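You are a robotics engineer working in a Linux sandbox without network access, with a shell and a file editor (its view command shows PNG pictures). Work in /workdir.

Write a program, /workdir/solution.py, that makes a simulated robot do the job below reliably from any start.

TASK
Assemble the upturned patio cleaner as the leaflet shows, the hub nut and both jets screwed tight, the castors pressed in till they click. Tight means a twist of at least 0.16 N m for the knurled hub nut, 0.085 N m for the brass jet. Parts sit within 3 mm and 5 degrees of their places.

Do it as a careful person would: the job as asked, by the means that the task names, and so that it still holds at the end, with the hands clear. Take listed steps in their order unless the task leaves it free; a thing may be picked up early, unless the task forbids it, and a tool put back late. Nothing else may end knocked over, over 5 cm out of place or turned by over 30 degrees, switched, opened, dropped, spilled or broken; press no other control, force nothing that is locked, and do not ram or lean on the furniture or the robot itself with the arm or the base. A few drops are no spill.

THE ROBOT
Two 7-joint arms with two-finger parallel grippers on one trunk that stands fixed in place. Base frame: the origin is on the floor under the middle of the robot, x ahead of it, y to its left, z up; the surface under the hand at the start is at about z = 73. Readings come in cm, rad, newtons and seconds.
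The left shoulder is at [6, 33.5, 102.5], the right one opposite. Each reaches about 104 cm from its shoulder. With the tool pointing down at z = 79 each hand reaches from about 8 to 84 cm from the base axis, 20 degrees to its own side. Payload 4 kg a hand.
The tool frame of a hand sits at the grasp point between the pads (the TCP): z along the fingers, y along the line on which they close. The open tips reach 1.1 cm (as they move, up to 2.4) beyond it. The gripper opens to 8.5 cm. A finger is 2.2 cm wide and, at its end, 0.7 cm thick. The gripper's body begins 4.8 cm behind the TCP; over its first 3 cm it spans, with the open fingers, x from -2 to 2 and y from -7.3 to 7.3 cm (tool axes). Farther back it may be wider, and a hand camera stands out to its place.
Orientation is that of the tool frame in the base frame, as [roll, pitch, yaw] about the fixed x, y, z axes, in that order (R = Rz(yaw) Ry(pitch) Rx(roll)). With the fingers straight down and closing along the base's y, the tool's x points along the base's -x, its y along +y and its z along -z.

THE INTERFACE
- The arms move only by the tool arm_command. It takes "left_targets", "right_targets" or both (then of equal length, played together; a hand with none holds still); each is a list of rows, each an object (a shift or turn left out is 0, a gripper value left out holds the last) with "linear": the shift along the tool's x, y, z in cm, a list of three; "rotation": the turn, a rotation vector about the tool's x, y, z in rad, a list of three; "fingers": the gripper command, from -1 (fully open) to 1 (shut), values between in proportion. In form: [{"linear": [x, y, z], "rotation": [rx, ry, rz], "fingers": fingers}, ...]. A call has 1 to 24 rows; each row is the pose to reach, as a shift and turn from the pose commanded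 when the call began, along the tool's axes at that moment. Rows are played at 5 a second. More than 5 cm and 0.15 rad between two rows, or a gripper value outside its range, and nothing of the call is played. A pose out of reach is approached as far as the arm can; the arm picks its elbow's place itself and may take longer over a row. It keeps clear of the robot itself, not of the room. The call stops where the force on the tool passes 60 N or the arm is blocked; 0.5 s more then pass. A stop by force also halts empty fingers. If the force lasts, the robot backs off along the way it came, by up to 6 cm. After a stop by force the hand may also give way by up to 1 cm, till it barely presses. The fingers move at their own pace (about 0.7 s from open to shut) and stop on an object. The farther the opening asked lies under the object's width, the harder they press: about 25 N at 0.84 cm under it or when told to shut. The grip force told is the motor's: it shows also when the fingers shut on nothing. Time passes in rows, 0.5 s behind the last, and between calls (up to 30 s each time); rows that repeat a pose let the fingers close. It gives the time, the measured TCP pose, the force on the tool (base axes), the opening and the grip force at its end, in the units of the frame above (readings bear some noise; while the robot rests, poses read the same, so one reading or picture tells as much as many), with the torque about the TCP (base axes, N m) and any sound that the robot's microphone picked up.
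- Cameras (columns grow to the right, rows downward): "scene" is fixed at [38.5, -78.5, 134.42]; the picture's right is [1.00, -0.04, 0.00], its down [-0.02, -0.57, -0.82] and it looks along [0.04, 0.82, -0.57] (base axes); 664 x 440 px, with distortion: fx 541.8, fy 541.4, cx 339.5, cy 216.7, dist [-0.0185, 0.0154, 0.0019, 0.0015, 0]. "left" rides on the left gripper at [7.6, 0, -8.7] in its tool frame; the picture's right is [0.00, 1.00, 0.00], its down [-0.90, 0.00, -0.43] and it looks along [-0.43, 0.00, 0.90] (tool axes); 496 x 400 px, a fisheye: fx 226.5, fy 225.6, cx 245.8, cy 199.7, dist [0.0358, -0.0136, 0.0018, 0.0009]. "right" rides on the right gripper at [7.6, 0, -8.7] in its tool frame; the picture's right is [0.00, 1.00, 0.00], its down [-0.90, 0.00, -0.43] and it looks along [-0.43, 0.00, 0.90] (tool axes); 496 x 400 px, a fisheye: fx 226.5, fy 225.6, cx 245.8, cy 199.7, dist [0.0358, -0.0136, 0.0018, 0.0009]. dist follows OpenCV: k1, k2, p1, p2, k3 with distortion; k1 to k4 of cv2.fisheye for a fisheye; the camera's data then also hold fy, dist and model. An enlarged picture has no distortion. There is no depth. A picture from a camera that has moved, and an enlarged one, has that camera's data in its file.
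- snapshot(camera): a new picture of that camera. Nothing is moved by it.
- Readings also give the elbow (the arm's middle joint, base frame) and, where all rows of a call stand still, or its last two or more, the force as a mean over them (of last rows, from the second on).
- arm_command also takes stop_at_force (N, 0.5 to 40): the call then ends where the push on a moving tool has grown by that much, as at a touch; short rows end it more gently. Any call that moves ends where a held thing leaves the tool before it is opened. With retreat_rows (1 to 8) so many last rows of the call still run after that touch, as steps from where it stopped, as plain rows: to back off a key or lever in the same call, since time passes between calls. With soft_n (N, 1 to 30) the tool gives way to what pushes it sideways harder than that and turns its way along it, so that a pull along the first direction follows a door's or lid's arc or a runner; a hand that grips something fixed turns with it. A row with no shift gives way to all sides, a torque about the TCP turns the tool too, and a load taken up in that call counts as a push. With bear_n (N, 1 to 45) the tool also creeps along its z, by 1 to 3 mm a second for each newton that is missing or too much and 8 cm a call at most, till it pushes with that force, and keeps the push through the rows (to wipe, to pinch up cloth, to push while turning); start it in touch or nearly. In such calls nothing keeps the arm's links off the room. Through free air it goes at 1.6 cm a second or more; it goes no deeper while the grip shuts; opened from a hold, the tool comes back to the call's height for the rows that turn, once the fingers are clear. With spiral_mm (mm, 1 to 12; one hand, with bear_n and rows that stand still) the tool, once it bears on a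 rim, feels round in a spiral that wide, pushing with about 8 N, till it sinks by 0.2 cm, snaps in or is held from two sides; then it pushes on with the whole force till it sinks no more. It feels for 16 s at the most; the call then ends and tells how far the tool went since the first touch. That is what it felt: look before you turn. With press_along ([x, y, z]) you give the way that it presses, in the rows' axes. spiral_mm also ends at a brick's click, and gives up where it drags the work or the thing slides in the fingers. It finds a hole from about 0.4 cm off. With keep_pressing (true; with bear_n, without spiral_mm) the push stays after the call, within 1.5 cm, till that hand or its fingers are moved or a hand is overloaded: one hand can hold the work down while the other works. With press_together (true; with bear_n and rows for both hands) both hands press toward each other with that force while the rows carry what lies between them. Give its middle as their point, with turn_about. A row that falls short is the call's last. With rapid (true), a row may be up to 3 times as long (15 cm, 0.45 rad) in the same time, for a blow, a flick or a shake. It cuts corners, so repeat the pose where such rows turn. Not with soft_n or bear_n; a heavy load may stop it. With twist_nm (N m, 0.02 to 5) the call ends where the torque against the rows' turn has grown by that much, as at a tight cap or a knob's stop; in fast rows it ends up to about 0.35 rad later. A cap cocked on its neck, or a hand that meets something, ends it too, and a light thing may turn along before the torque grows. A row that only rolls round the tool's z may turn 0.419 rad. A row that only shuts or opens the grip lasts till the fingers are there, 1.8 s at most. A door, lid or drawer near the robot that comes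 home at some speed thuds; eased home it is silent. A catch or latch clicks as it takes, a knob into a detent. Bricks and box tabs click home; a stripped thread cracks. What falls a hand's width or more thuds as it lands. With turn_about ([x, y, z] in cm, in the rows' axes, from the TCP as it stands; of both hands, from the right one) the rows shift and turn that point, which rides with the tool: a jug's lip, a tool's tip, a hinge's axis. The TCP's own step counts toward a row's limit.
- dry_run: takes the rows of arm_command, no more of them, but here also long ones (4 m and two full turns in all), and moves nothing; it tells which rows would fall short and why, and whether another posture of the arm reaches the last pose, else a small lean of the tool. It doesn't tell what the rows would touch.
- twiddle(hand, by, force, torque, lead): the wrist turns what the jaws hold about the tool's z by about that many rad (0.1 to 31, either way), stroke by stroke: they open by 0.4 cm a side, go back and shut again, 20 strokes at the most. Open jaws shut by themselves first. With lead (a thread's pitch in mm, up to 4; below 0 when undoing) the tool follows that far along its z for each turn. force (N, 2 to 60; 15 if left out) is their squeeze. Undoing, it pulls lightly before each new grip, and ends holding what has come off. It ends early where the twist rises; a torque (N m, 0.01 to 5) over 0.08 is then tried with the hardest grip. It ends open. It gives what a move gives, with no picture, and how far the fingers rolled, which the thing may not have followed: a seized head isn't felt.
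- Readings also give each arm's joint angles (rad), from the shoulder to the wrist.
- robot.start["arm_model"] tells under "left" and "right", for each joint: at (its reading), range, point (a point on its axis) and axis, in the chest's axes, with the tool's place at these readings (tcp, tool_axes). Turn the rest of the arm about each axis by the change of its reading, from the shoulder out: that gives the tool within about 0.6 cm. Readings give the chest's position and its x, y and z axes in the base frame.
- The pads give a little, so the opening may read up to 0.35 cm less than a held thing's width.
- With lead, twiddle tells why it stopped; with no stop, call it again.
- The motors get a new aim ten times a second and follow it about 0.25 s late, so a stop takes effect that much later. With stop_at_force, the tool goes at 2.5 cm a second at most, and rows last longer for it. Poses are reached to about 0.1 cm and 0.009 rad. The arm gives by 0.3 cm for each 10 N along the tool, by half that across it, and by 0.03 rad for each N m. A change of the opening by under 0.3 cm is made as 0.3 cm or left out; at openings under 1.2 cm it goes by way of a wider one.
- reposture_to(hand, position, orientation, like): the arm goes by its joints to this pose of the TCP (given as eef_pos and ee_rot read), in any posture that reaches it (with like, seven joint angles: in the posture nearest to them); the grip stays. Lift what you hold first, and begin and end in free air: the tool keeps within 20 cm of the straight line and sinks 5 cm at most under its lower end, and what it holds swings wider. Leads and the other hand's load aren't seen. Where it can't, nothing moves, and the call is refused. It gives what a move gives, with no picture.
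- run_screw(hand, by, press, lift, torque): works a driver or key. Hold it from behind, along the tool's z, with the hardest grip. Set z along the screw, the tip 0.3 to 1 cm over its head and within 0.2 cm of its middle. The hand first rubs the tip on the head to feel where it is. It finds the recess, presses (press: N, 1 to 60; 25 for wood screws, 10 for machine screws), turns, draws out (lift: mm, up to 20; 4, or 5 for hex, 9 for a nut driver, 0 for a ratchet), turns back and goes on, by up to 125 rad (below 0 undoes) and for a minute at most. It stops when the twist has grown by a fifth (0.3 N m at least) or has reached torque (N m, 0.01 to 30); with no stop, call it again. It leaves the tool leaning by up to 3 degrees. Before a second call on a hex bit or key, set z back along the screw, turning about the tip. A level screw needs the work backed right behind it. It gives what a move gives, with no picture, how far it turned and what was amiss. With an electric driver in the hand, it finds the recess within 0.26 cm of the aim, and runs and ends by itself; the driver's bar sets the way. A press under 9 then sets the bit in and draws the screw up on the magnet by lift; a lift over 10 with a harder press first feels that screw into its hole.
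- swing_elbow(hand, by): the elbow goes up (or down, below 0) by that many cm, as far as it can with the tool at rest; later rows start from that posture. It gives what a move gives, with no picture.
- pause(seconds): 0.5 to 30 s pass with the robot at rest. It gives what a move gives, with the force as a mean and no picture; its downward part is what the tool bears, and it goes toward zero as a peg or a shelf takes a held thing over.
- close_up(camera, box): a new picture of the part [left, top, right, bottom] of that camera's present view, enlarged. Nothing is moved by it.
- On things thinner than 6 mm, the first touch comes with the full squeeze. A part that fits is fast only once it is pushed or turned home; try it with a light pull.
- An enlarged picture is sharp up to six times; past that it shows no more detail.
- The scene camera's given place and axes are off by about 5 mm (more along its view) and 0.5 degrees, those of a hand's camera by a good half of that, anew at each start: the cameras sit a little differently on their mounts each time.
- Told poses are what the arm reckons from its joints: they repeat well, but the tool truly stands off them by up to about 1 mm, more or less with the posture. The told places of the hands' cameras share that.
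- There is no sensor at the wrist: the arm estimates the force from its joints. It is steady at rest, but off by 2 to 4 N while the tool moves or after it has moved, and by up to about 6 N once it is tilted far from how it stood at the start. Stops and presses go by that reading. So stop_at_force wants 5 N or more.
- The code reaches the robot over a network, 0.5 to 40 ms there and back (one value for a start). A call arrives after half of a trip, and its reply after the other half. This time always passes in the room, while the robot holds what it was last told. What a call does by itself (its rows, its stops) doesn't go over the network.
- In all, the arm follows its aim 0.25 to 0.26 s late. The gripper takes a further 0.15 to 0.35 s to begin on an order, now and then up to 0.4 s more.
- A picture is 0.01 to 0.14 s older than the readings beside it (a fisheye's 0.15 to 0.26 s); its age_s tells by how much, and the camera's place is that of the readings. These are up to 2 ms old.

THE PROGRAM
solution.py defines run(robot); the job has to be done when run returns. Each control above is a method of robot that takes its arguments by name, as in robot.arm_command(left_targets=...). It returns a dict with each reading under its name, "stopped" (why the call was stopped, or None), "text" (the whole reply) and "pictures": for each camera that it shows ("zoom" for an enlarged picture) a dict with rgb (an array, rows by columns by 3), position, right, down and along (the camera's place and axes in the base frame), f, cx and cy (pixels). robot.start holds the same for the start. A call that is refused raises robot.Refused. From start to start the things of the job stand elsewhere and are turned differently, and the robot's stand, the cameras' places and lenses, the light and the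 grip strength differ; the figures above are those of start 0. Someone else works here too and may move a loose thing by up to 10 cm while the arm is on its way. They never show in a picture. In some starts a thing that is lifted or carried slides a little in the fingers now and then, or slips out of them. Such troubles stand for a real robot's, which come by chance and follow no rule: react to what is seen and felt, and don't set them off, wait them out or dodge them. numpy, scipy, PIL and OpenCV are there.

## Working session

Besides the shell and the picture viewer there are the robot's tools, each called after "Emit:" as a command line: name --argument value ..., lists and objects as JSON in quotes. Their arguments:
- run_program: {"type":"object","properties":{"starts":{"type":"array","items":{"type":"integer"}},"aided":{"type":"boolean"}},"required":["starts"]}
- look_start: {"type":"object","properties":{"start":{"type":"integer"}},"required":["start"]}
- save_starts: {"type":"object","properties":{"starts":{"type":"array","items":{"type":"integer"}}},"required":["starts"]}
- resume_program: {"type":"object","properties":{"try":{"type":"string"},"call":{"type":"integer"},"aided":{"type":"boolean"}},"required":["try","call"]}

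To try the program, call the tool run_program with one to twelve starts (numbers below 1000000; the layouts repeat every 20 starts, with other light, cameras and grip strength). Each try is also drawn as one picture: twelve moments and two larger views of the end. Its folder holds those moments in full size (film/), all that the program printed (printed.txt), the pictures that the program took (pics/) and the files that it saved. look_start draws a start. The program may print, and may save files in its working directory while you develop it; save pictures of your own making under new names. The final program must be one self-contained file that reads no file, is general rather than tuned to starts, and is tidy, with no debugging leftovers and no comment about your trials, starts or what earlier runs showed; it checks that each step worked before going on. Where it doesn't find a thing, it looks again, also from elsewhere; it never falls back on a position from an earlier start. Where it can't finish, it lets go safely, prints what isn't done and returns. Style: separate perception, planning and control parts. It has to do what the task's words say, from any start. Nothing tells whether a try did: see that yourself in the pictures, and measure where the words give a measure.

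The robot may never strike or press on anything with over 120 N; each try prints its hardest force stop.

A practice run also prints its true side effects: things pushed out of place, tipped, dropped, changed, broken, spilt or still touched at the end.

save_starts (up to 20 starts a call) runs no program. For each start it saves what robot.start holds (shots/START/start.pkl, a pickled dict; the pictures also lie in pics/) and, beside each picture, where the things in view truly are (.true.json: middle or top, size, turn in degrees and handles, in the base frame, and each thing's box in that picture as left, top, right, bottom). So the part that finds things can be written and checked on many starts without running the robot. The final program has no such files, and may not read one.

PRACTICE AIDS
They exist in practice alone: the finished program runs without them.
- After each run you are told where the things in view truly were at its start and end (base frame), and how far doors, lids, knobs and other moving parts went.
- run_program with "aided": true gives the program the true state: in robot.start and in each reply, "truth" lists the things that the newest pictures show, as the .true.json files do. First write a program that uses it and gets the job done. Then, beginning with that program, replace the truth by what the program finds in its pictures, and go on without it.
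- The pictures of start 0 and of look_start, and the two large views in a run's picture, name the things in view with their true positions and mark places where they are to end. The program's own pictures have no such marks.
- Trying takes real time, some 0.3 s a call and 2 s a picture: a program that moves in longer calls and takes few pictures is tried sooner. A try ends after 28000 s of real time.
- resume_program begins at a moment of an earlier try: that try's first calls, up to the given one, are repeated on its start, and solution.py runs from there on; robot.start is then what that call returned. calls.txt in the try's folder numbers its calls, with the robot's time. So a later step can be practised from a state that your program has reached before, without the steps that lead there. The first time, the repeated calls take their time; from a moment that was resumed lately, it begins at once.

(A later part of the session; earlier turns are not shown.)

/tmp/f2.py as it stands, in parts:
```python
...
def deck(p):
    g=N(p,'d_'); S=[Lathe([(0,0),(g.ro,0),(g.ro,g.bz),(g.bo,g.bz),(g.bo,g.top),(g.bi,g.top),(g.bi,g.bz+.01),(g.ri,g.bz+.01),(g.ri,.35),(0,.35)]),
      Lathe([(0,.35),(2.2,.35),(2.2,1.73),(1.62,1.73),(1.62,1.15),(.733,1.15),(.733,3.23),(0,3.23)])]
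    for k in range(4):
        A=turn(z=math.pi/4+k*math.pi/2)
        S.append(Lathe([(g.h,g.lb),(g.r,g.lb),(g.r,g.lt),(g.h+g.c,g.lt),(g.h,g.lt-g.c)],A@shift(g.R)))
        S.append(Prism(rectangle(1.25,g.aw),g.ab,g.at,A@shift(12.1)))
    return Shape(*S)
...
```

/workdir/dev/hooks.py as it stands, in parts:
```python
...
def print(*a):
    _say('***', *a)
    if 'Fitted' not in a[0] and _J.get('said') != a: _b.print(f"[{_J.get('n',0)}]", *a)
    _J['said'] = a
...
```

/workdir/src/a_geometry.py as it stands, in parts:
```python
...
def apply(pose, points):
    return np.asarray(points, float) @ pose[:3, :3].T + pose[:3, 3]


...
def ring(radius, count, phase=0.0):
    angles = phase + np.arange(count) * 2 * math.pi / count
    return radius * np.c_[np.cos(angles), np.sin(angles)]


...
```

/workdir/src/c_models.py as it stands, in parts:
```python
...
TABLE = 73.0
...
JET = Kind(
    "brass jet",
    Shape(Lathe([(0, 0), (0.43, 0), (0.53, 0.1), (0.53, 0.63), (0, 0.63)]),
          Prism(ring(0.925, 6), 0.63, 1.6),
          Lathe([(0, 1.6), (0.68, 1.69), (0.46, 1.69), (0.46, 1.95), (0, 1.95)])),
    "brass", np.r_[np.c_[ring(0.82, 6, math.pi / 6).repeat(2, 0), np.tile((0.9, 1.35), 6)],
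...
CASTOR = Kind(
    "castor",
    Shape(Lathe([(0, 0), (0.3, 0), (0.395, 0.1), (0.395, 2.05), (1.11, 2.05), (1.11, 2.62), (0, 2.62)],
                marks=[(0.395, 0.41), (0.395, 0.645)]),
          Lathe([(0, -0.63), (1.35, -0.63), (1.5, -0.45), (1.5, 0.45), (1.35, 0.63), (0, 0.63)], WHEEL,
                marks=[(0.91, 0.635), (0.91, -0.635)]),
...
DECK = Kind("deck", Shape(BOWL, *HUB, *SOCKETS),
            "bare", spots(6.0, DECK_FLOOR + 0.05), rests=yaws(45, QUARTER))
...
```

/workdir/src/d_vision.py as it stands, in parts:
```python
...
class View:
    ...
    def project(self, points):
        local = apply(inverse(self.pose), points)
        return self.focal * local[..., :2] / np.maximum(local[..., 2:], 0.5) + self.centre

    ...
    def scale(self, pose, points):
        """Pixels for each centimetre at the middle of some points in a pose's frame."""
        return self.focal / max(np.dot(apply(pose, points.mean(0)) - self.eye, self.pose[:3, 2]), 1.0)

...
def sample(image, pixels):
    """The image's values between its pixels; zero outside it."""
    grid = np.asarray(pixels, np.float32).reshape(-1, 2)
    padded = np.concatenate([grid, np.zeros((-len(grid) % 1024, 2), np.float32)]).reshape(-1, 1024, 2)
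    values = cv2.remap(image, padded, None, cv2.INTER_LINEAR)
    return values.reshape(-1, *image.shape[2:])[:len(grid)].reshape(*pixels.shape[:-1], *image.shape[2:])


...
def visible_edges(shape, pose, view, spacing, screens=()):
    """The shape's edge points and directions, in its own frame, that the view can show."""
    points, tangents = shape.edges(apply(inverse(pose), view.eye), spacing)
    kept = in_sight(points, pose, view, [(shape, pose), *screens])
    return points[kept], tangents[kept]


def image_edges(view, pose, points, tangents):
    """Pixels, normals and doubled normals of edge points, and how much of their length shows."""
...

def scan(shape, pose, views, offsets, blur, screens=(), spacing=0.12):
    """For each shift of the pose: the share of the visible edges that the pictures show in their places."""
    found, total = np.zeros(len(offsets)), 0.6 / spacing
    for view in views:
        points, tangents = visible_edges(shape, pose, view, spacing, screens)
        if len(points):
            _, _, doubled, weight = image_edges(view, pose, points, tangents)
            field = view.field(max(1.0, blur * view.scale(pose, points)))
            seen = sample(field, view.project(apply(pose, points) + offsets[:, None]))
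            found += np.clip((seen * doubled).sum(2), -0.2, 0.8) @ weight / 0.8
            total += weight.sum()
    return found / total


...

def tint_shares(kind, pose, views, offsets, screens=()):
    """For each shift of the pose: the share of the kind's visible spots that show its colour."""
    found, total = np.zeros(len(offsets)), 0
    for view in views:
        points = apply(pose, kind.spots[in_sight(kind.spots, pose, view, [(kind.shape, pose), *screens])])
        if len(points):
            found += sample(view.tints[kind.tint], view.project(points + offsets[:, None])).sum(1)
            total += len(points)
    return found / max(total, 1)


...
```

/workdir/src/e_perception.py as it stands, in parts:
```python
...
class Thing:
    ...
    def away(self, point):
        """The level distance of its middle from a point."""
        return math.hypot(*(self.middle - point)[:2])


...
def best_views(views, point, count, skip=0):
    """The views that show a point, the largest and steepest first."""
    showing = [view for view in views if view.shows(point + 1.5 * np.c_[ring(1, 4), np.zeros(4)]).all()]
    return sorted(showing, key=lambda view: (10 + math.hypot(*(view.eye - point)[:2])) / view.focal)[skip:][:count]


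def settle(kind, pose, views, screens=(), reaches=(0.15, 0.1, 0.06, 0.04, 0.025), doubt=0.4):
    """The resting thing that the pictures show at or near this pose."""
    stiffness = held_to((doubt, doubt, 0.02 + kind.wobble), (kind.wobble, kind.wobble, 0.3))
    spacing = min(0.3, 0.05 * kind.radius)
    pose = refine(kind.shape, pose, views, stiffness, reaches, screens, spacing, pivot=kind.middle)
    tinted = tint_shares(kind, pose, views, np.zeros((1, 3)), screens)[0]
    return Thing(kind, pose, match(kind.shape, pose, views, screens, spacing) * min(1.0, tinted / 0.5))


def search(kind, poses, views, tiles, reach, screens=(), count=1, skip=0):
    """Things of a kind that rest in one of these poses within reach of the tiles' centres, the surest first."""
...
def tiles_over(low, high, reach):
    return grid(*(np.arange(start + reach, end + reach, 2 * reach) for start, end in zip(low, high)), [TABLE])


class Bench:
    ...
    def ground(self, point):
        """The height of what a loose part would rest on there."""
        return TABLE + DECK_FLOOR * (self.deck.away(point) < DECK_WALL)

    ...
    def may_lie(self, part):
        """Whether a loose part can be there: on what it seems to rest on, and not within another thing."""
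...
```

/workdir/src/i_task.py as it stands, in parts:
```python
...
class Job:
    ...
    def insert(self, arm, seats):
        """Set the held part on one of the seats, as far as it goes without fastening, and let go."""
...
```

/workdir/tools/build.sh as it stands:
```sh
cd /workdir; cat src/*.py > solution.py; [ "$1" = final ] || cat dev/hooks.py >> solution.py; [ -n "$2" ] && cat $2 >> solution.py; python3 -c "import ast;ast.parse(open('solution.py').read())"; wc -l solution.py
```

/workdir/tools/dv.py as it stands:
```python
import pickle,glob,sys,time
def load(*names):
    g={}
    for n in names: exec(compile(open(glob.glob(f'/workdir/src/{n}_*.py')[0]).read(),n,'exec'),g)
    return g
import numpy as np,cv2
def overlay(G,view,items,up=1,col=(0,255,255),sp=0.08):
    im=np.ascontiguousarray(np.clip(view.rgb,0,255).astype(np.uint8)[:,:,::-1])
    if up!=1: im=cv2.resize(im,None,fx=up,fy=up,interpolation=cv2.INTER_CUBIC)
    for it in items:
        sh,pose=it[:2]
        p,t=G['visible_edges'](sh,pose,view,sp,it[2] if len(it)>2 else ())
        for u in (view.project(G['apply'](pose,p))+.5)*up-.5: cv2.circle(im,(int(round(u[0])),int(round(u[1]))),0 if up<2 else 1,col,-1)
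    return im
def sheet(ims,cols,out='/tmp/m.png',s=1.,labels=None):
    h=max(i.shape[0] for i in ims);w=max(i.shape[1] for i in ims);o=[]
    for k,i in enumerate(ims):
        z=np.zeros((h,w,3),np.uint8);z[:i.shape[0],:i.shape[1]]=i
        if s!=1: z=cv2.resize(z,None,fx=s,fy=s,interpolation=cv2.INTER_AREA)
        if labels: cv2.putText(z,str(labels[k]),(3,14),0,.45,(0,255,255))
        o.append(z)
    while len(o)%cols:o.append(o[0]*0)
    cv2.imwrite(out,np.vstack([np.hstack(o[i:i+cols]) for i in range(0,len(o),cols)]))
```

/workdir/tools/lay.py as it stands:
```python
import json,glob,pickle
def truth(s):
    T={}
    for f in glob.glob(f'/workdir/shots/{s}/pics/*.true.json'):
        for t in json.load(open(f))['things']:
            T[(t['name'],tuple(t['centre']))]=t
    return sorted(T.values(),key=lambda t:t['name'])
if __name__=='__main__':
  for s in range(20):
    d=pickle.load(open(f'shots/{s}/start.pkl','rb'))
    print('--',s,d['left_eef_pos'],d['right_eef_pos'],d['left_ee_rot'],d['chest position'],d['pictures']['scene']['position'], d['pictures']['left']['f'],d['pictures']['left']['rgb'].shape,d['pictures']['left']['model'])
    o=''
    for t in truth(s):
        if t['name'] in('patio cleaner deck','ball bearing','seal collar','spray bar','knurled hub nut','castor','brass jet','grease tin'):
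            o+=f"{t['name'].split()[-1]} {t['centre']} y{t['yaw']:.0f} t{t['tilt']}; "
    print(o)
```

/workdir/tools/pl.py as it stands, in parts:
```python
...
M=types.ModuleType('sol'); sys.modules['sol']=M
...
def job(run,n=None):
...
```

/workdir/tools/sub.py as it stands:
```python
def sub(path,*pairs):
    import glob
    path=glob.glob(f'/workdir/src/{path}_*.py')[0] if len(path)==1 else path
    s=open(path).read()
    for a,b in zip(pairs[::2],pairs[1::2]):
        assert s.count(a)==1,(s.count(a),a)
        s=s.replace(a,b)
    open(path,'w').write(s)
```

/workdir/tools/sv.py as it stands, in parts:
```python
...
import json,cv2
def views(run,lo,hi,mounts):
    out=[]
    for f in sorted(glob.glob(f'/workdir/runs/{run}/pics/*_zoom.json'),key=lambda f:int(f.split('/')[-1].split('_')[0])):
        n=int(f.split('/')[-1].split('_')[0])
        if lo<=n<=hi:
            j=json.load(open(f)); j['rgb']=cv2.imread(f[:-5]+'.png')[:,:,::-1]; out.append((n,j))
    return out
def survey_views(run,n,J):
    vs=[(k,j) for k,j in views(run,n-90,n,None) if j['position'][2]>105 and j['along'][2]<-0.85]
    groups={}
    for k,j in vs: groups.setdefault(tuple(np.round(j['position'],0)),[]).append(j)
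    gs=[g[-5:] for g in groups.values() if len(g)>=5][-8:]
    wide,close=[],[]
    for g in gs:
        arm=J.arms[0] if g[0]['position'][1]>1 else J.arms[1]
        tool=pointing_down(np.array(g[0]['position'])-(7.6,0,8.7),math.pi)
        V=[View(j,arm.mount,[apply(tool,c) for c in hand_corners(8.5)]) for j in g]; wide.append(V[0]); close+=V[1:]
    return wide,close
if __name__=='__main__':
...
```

```bash
cd /workdir; python3 - <<'E'
s=open('tools/sv.py').read()
a=s.index('def views'); b=s.index('    wide,close=[],[]')
s=s[:a]+'''def survey_views(run,n,J):
    ns=sorted(int(f.split('bench')[1][:-4]) for f in glob.glob(f'/workdir/runs/{run}/bench*.pkl')); k=min(range(len(ns)),key=lambda i:abs(ns[i]-n))
    gs=[]
    for f in sorted(glob.glob(f'/workdir/runs/{run}/pics/*_zoom.json'),key=lambda f:int(f.split('/')[-1].split('_')[0])):
        j=json.load(open(f)); j['file']=f[:-5]+'.png'
        if gs and np.linalg.norm(np.subtract(gs[-1][0]['position'],j['position']))<.3: gs[-1].append(j)
        else: gs.append([j])
    gs=[g[-5:] for g in gs if len(g)>=5 and g[0]['position'][2]>106 and abs(g[0]['along'][0]+.43)<.02][8*k:8*k+8]
    for g in gs:
        for j in g: j['rgb']=cv2.imread(j['file'])[:,:,::-1]
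'''+s[b:]
open('tools/sv.py','w').write(s)
E
cat > /tmp/t.py <<'E'
import sys; sys.path.insert(0,'/workdir/tools')
from sv import *
import dv, pl
ims=[];labs=[]
for run,n in [('017_start7',64),('017_start1',64),('017_start2',559),('016_start0',540)]:
    J=job(run,n); b=J.bench; wide,close=survey_views(run,n,J)
    t=time.time()
    table=[tile for tile in tiles_over(*b.AREA,3.0) if b.deck.away(tile)>8]
    scr=[t.screen for t in b.things if t not in b.loose]
    F=search(JET,JET.rests,close,table,3.0,scr); print(run,len(wide),time.time()-t)
    for f in F[:4]:
        vs=best_views(close,f.middle,9); 
        eyes=[]; u=[]
        for v in vs:
            if all(np.linalg.norm(v.eye-e)>1 for e in eyes): eyes.append(v.eye); u.append(v)
        print('  ',f.middle,round(f.score,2),[round(settle(JET,f.pose,[v],scr).score,2) for v in u],[round(settle(JET,f.pose,[v],scr).score,2) for v in best_views(wide,f.middle,3)])
        v=vs[0]; c=v.project(f.middle); im=dv.overlay(pl.M.__dict__,v,[(JET.shape,f.pose)],up=2,sp=0.2); c=(c*2).astype(int)
        im=np.pad(im,((80,80),(80,80),(0,0)))[c[1]:c[1]+160,c[0]:c[0]+160]; ims.append(im); labs.append(f'{f.score:.2f}')
dv.sheet(ims,8,labels=labs)
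E
python3 /tmp/t.py
```

```text
017_start7 8 16.26156973838806
   [ 26.87 -27.04  73.8 ] 0.51 [np.float64(0.51)] [np.float64(0.33), np.float64(0.47)]
   [ 33.27 -13.48  73.8 ] 0.5 [np.float64(0.5)] [np.float64(0.39), np.float64(0.26)]
   [ 57.05 -28.79  73.8 ] 0.47 [np.float64(0.46)] [np.float64(0.53), np.float64(0.07)]
   [ 71.94 -28.78  73.8 ] 0.47 [np.float64(0.46)] [np.float64(0.48)]
017_start1 8 11.20353102684021
   [39.6  -8.79 73.8 ] 0.65 [np.float64(0.65)] [np.float64(0.0), np.float64(0.38), np.float64(0.13)]
   [ 50.13 -19.06  73.8 ] 0.6 [np.float64(0.6), np.float64(0.62)] [np.float64(0.43), np.float64(0.4), np.float64(0.6)]
   [32.04 10.53 73.8 ] 0.53 [np.float64(0.53)] [np.float64(0.43), np.float64(0.47), np.float64(0.46)]
   [ 32.18 -18.39  73.8 ] 0.27 [np.float64(0.26), np.float64(0.13)] [np.float64(0.3), np.float64(0.2)]
017_start2 8 13.169753313064575
   [ 64.13 -28.79  73.8 ] 0.47 [np.float64(0.47)] [np.float64(0.5)]
   [ 70.78 -28.8   73.8 ] 0.47 [np.float64(0.47)] [np.float64(0.5)]
   [ 36.62 -28.79  73.8 ] 0.46 [np.float64(0.47)] [np.float64(0.49)]
   [ 60.41 -28.79  73.8 ] 0.46 [np.float64(0.43)] [np.float64(0.49)]
016_start0 8 16.491994857788086
   [71.65 32.37 73.8 ] 0.57 [np.float64(0.57)] [np.float64(0.61)]
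   [41.56 10.88 73.8 ] 0.5 [np.float64(0.5)] [np.float64(0.48), np.float64(0.0), np.float64(0.0)]
   [ 60.04 -28.66  73.8 ] 0.48 [np.float64(0.48)] [np.float64(0.5), np.float64(0.05)]
   [ 70.22 -28.65  73.8 ] 0.47 [np.float64(0.47)] [np.float64(0.5)]
```

View /tmp/m.png

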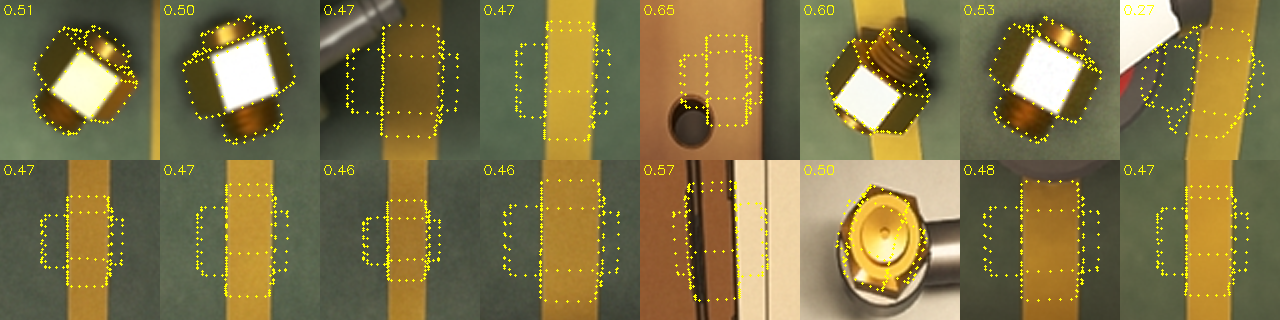

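```bash
cd /workdir; python3 - <<'E'
import sys; sys.path.insert(0,'tools')
from sub import sub
s=open('src/d_vision.py').read()
a=s.index('def scan('); b=s.index('def tint_shares')
s=s[:a]+'''def edge_marks(shape, pose, views, offsets, blur, screens, spacing):
    """How well the pictures show each visible edge point at each shift of the pose, with weights and directions."""
    parts = [(np.zeros((0, len(offsets))), np.zeros(0), np.zeros((0, 2)))]
    for view in views:
        points, tangents = visible_edges(shape, pose, view, spacing, screens)
        if len(points):
            _, _, doubled, weight = image_edges(view, pose, points, tangents)
            field = view.field(max(1.0, blur * view.scale(pose, points)))
            seen = sample(field, view.project(apply(pose, points) + offsets[:, None]))
            parts.append((np.clip((seen * doubled).sum(2), -0.2, 0.8).T / 0.8, weight, doubled))
    return map(np.concatenate, zip(*parts))


def scan(shape, pose, views, offsets, blur, screens=(), spacing=0.12):
    """For each shift of the pose: the share of the visible edges that the pictures show in their places."""
    marks, weights, _ = edge_marks(shape, pose, views, offsets, blur, screens, spacing)
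    return weights @ marks / (weights.sum() + 0.6 / spacing)


def match(shape, pose, views, screens=(), spacing=0.12):
    return scan(shape, pose, views, np.zeros((1, 3)), 0.025, screens, spacing)[0]


def weakest_match(shape, pose, views, screens, spacing):
    """The match of the edges in the direction that matches least; a mere stripe has none across it."""
    marks, weights, doubled = edge_marks(shape, pose, views, np.zeros((1, 3)), 0.025, screens, spacing)
    weights = weights * (1 + ring(1, 8) @ doubled.T) ** 2
    return (weights @ marks[:, 0] / (weights.sum(1) + 0.6 / spacing)).min()


'''+s[b:]
open('src/d_vision.py','w').write(s)
sub('e','''    return Thing(kind, pose, match(kind.shape, pose, views, screens, spacing) * min(1.0, tinted / 0.5))''',
'''    score = min(match(kind.shape, pose, views, screens, spacing),
                1.6 * weakest_match(kind.shape, pose, views, screens, spacing))
    return Thing(kind, pose, score * min(1.0, tinted / 0.5))''')
E
cat > /tmp/t.py <<'E'
import sys; sys.path.insert(0,'/workdir/tools')
from sv import *
for run,n in [('017_start7',64),('017_start1',64),('017_start2',66),('016_start0',66),('017_start4',66),('017_start6',66),('017_start8',66),('016_start5',66),('016_start3',66)]:
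    J=job(run,n); b=J.bench; wide,close=survey_views(run,n,J)
    scr=[t.screen for t in b.things if t not in b.loose]; o=''
    for p in [b.deck,*b.rack,*b.loose]:
        vs=best_views(wide if p.kind.radius>5 else close,p.middle,4 if p.kind is DECK else 1); sp=min(0.3,0.05*p.kind.radius); sc=scr if p in b.loose else []
        q=settle(p.kind,p.pose,vs,sc)
        o+=f"{p.kind.name.split()[-1][:4]} {match(p.kind.shape,q.pose,vs,sc,sp):.2f}/{weakest_match(p.kind.shape,q.pose,vs,sc,sp):.2f} "
    print(o)
for run,n in [('017_start7',64),('016_start0',540)]:
    J=job(run,n); b=J.bench; wide,close=survey_views(run,n,J)
    table=[tile for tile in tiles_over(*b.AREA,3.0) if b.deck.away(tile)>8]
    scr=[t.screen for t in b.things if t not in b.loose]
    print([(f.middle,round(f.score,2),b.may_lie(f)) for f in search(JET,JET.rests,close,table,3.0,scr)[:5]])
E
python3 /tmp/t.py
```

```text
deck 0.74/0.72 rack 0.91/0.79 bear 0.76/0.73 coll 0.81/0.79 bar 0.60/0.57 nut 0.83/0.81 jet 0.51/0.43 jet 0.50/0.45 cast 0.68/0.54 cast 0.67/0.59 cast 0.66/0.55 cast 0.60/0.49 
deck 0.78/0.77 rack 0.76/0.51 bear 0.72/0.70 coll 0.80/0.74 bar 0.59/0.56 nut 0.70/0.62 jet 0.60/0.52 jet 0.46/0.27 cast 0.80/0.71 cast 0.75/0.63 cast 0.75/0.65 cast 0.67/0.62 
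deck 0.64/0.57 rack 0.93/0.79 bear 0.80/0.77 coll 0.80/0.79 bar 0.61/0.54 nut 0.81/0.72 jet 0.59/0.55 jet 0.54/0.49 cast 0.75/0.71 cast 0.73/0.61 cast 0.68/0.61 cast 0.68/0.62 
deck 0.71/0.68 rack 0.94/0.83 bear 0.87/0.86 coll 0.72/0.63 bar 0.57/0.46 nut 0.85/0.85 jet 0.62/0.60 jet 0.63/0.60 cast 0.76/0.70 cast 0.72/0.64 cast 0.71/0.62 cast 0.69/0.61 
deck 0.65/0.60 rack 0.90/0.78 bear 0.70/0.68 coll 0.78/0.74 bar 0.57/0.52 nut 0.81/0.77 jet 0.54/0.49 jet 0.58/0.56 cast 0.71/0.60 cast 0.67/0.59 cast 0.57/0.46 cast 0.51/0.43 
deck 0.76/0.71 rack 0.84/0.73 bear 0.71/0.68 coll 0.81/0.77 bar 0.69/0.66 nut 0.76/0.70 jet 0.66/0.65 jet 0.58/0.53 cast 0.79/0.74 cast 0.76/0.63 cast 0.74/0.59 cast 0.72/0.65 
deck 0.79/0.78 rack 0.86/0.75 bear 0.77/0.72 coll 0.76/0.73 bar 0.63/0.60 nut 0.80/0.72 jet 0.67/0.65 jet 0.52/0.44 cast 0.74/0.63 cast 0.74/0.64 cast 0.72/0.62 cast 0.61/0.42 
deck 0.71/0.67 rack 0.87/0.83 bear 0.80/0.76 coll 0.80/0.80 bar 0.73/0.70 nut 0.77/0.75 jet 0.64/0.63 jet 0.58/0.55 cast 0.70/0.58 cast 0.65/0.51 cast 0.60/0.45 
deck 0.69/0.63 rack 0.88/0.73 bear 0.82/0.82 coll 0.72/0.67 bar 0.57/0.53 nut 0.83/0.80 jet 0.62/0.57 jet 0.50/-0.05 cast 0.74/0.66 cast 0.67/0.57 cast 0.63/0.53 cast 0.60/0.50 
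[(array([ 26.87, -27.04,  73.8 ]), np.float64(0.51), False), (array([ 33.27, -13.48,  73.8 ]), np.float64(0.5), False), (array([27.56, 25.18, 73.8 ]), np.float64(0.28), False), (array([ 21.14, -29.06,  73.8 ]), np.float64(0.26), True), (array([ 44.69, -40.24,  73.8 ]), np.float64(0.24), True)]
[(array([41.56, 10.88, 73.8 ]), np.float64(0.5), False), (array([ 56.63, -16.8 ,  73.8 ]), np.float64(0.37), False), (array([ 49.89, -40.14,  73.8 ]), np.float64(0.35), True), (array([ 60.04, -28.66,  73.8 ]), np.float64(0.32), True), (array([33.2 , 37.82, 73.8 ]), np.float64(0.27), True)]
```

```bash
cd /workdir; python3 - <<'E'
import sys; sys.path.insert(0,'tools')
from sub import sub
sub('e','thing.score > 0.55 for thing in found','thing.score > SURE for thing in found','if thing.score > 0.42 and self.may_lie','if thing.score > 0.37 and self.may_lie',
'if thing.score > 0.2]','if thing.score > 0.15]','''def find_mount(''','''SURE = 0.48


def find_mount(''')
sub('i','part.score > 0.5\n','part.score > SURE\n')
E
(python3 tools/sv.py 016_start3:66 017_start1:64 017_start7:64 017_start7:422 016_start5:66 > /tmp/a.txt &  python3 tools/sv.py 017_start4:66 017_start8:66 016_start0:540 017_start6:150 016_start1:615 > /tmp/b.txt; wait); cat /tmp/a.txt /tmp/b.txt
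```

```text
016_start3:66 8 65s deck 0.69 bearing 0.82 collar 0.72 bar 0.59 nut 0.83 jet 0.63 NEW[ 46.52 -19.45  73.8 ] jet 0.62 castor 0.74 castor 0.67 castor 0.66 castor 0.60 LOST [('brass jet', array([62.64, 31.11, 73.8 ]), np.float64(0.5))]
017_start1:64 8 46s deck 0.78 bearing 0.72 collar 0.79 bar 0.59 nut 0.70 jet 0.60 jet 0.53 castor 0.80 castor 0.75 castor 0.74 castor 0.66 LOST []
017_start7:64 8 54s deck 0.74 bearing 0.76 collar 0.81 bar 0.59 nut 0.83 jet 0.51 jet 0.50 castor 0.68 castor 0.67 castor 0.66 castor 0.64 LOST []
017_start7:422 8 52s deck 0.62 jet 0.42 castor 0.68 castor 0.67 castor 0.67 castor 0.66 LOST []
016_start5:66 8 53s deck 0.71 bearing 0.79 collar 0.79 bar 0.73 nut 0.77 jet 0.64 jet 0.58 castor 0.71 castor 0.65 castor 0.62 castor 0.40 NEW[39.67 -6.11 76.03] LOST []
017_start4:66 8 47s deck 0.65 bearing 0.69 collar 0.77 bar 0.57 nut 0.81 jet 0.58 jet 0.54 castor 0.72 castor 0.67 castor 0.57 castor 0.51 LOST []
017_start8:66 8 50s deck 0.79 bearing 0.77 collar 0.77 bar 0.64 nut 0.80 jet 0.67 jet 0.53 castor 0.74 castor 0.74 castor 0.72 castor 0.61 LOST []
016_start0:540 8 35s deck 0.60 jet 0.49 NEW[41.34 10.93 74.16] castor 0.76 castor 0.73 castor 0.71 castor 0.68 LOST [('brass jet', array([71.13, 32.37, 73.8 ]), np.float64(0.58))]
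017_start6:150 8 48s deck 0.73 bearing 0.70 collar 0.79 bar 0.77 nut 0.80 jet 0.63 jet 0.61 castor 0.78 castor 0.75 castor 0.74 castor 0.71 LOST []
016_start1:615 8 57s deck 0.69 jet 0.45 NEW[46.6   1.42 74.08] castor 0.80 castor 0.77 castor 0.47 LOST [('brass jet', array([68.2 , 36.07, 73.8 ]), np.float64(0.46)), ('castor', array([ 36.11, -10.2 ,  73.96]), np.float64(0.65))]
```

```bash
cd /workdir; cat > /tmp/t.py <<'E'
import sys; sys.path.insert(0,'/workdir/tools')
from sv import *
import dv,pl
from lay import truth
print([(t['centre'],t['tilt']) for t in truth(5) if t['name']=='castor'],[(t['centre'],t['tilt']) for t in truth(1) if t['name']=='castor'])
ims=[];labs=[]
for run,n,pts in [('016_start5',66,[t['centre'] for t in truth(5) if t['name']=='castor']),('016_start1',615,[t['centre'] for t in truth(1) if t['name']=='castor'])]:
    J=job(run,n); b=J.bench; wide,close=survey_views(run,n,J); old=b.loose; b.loose=[]
    scr=[t.screen for t in b.things]
    for p in pts:
        p=np.array(p); vs=best_views(close,p,3)
        F=search(CASTOR,CASTOR.rests,close,[np.r_[p[:2],TABLE]],2.0,scr)
        print(p,len(vs),[(f.middle,round(f.score,2),b.may_lie(f),round(apply(f.pose,CASTOR.shape.cloud)[:,2].min(),2)) for f in F[:1]])
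        v=vs[0]; c=v.project(p).astype(int); im=dv.overlay(pl.M.__dict__,v,[(CASTOR.shape,f.pose,scr) for f in F[:1]],sp=0.2)
        ims.append(np.pad(im,((120,120),(120,120),(0,0)))[c[1]:c[1]+240,c[0]:c[0]+240])
dv.sheet(ims,4)
E
python3 /tmp/t.py; grep -n "castor" runs/016_start5/log.txt | head -5
```

```text
[([29.7, 1.6, 74.0], 92), ([29.7, -8.9, 74.0], 92), ([63.5, -8.4, 74.0], 92), ([39.5, -6.1, 76.2], 9)] [([36.1, -10.2, 74.3], 100), ([33.3, -17.3, 74.0], 92), ([30.8, -1.6, 74.0], 92), ([59.1, -9.2, 74.2], 98)]
[29.7  1.6 74. ] 2 [(array([29.67,  1.6 , 73.96]), np.float64(0.7), True, np.float64(72.92))]
[29.7 -8.9 74. ] 2 [(array([29.85, -8.96, 73.98]), np.float64(0.66), True, np.float64(72.92))]
[63.5 -8.4 74. ] 2 [(array([63.58, -8.52, 73.93]), np.float64(0.62), True, np.float64(72.87))]
[39.5 -6.1 76.2] 2 [(array([38.12, -6.65, 73.93]), np.float64(0.16), False, np.float64(72.77))]
[ 36.1 -10.2  74.3] 2 [(array([ 36.11, -10.2 ,  73.96]), np.float64(0.65), False, np.float64(72.69))]
[ 33.3 -17.3  74. ] 3 [(array([ 33.32, -17.29,  73.94]), np.float64(0.8), True, np.float64(72.9))]
[30.8 -1.6 74. ] 1 [(array([30.81, -1.63, 73.9 ]), np.float64(0.77), True, np.float64(72.85))]
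[59.1 -9.2 74.2] 2 [(array([59.12, -9.19, 73.88]), np.float64(0.7), True, np.float64(72.67))]
8:      castor rack 47.1,-8.2,74.1 -0 s0.86 
15:      castor 29.7,1.6,74.0 -164 s0.70 
16:      castor 29.9,-9.0,74.0 -170 s0.65 
17:      castor 63.6,-8.5,73.9 -70 s0.62
94:      castor rack 47.1,-8.2,74.1 -0 s0.86 
```

View /tmp/m.png

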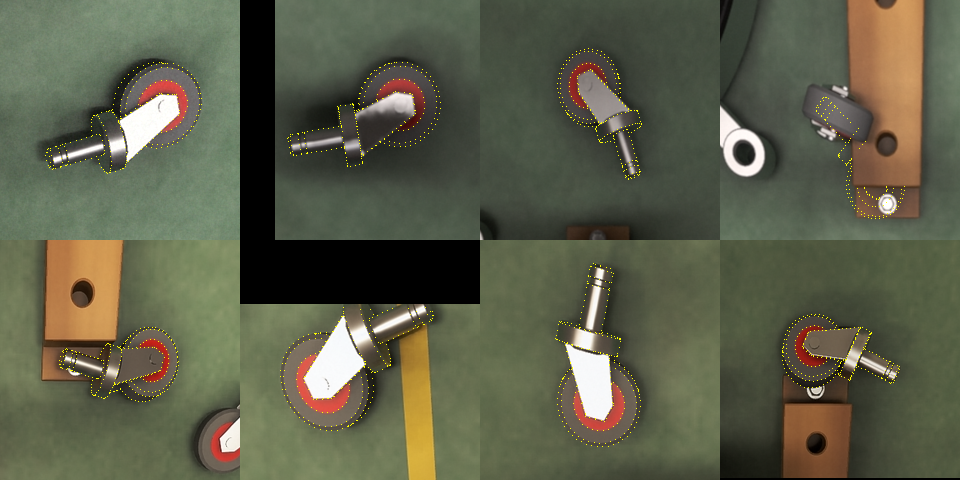

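```bash
cd /workdir; python3 - <<'E'
import sys; sys.path.insert(0,'tools')
from lay import truth
for s in range(20):
    T=truth(s); c=[t for t in T if t['name']=='castor']
    odd=[(t['name'],t['centre'],t['tilt']) for t in T if (t['name']=='castor' and not 90<=t['tilt']<=95) or (t['name']=='brass jet' and t['tilt']!=90) or (t['name'] in ('ball bearing','seal collar','spray bar','knurled hub nut','patio cleaner deck') and t['tilt']!=0)]
    print(s,len(c),odd)
E
```

```text
0 4 []
1 4 [('castor', [36.1, -10.2, 74.3], 100), ('castor', [59.1, -9.2, 74.2], 98)]
2 4 []
3 4 []
4 4 [('castor', [28.7, -8.4, 74.0], 84), ('castor', [51.4, -6.5, 76.2], 0)]
5 4 [('castor', [39.5, -6.1, 76.2], 9)]
6 4 []
7 4 []
8 4 []
9 4 []
10 4 []
11 4 []
12 4 []
13 4 []
14 4 []
15 4 []
16 4 [('castor', [64.8, -12.4, 74.0], 84)]
17 4 []
18 4 []
19 4 []
```

```bash
cd /workdir; python3 - <<'E'
import sys; sys.path.insert(0,'tools')
from sub import sub
sub('e','self.ground(part.middle)) > 0.3:','self.ground(part.middle)) > 0.25 + 3 * part.kind.wobble:')
sub('i','''        for seat in seats:
            if seat not in self.searched and sum(part.kind is seat.kind and part.score > SURE
                                                 for part in self.bench.loose) < len(seats):
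''','''        loose = [part for part in self.bench.loose if part.kind is seats[0].kind]
        for seat in seats:
            tried = seat in self.clicks_before and self.surveys > 1
            if seat not in self.searched and (tried or len(loose) < len(seats)):
''',
'''        """Where parts are missing from the table, look whether one stands on a seat; tells whether one does."""''',
'''        """Look whether a part stands on a seat unnoticed, if one is missing or was lost there; tells whether so."""''',
'''        self.seen.discard(seat)
        arm.reach''','''        self.seen.discard(seat)
        self.searched.add(seat)
        arm.reach''')
sub('i','tried = seat in self.clicks_before and self.surveys > 1\n            if seat not in self.searched and (tried or len','if seat not in self.searched and (seat in self.clicks_before or len')
E
sh tools/build.sh
```

```text
2225 solution.py
```

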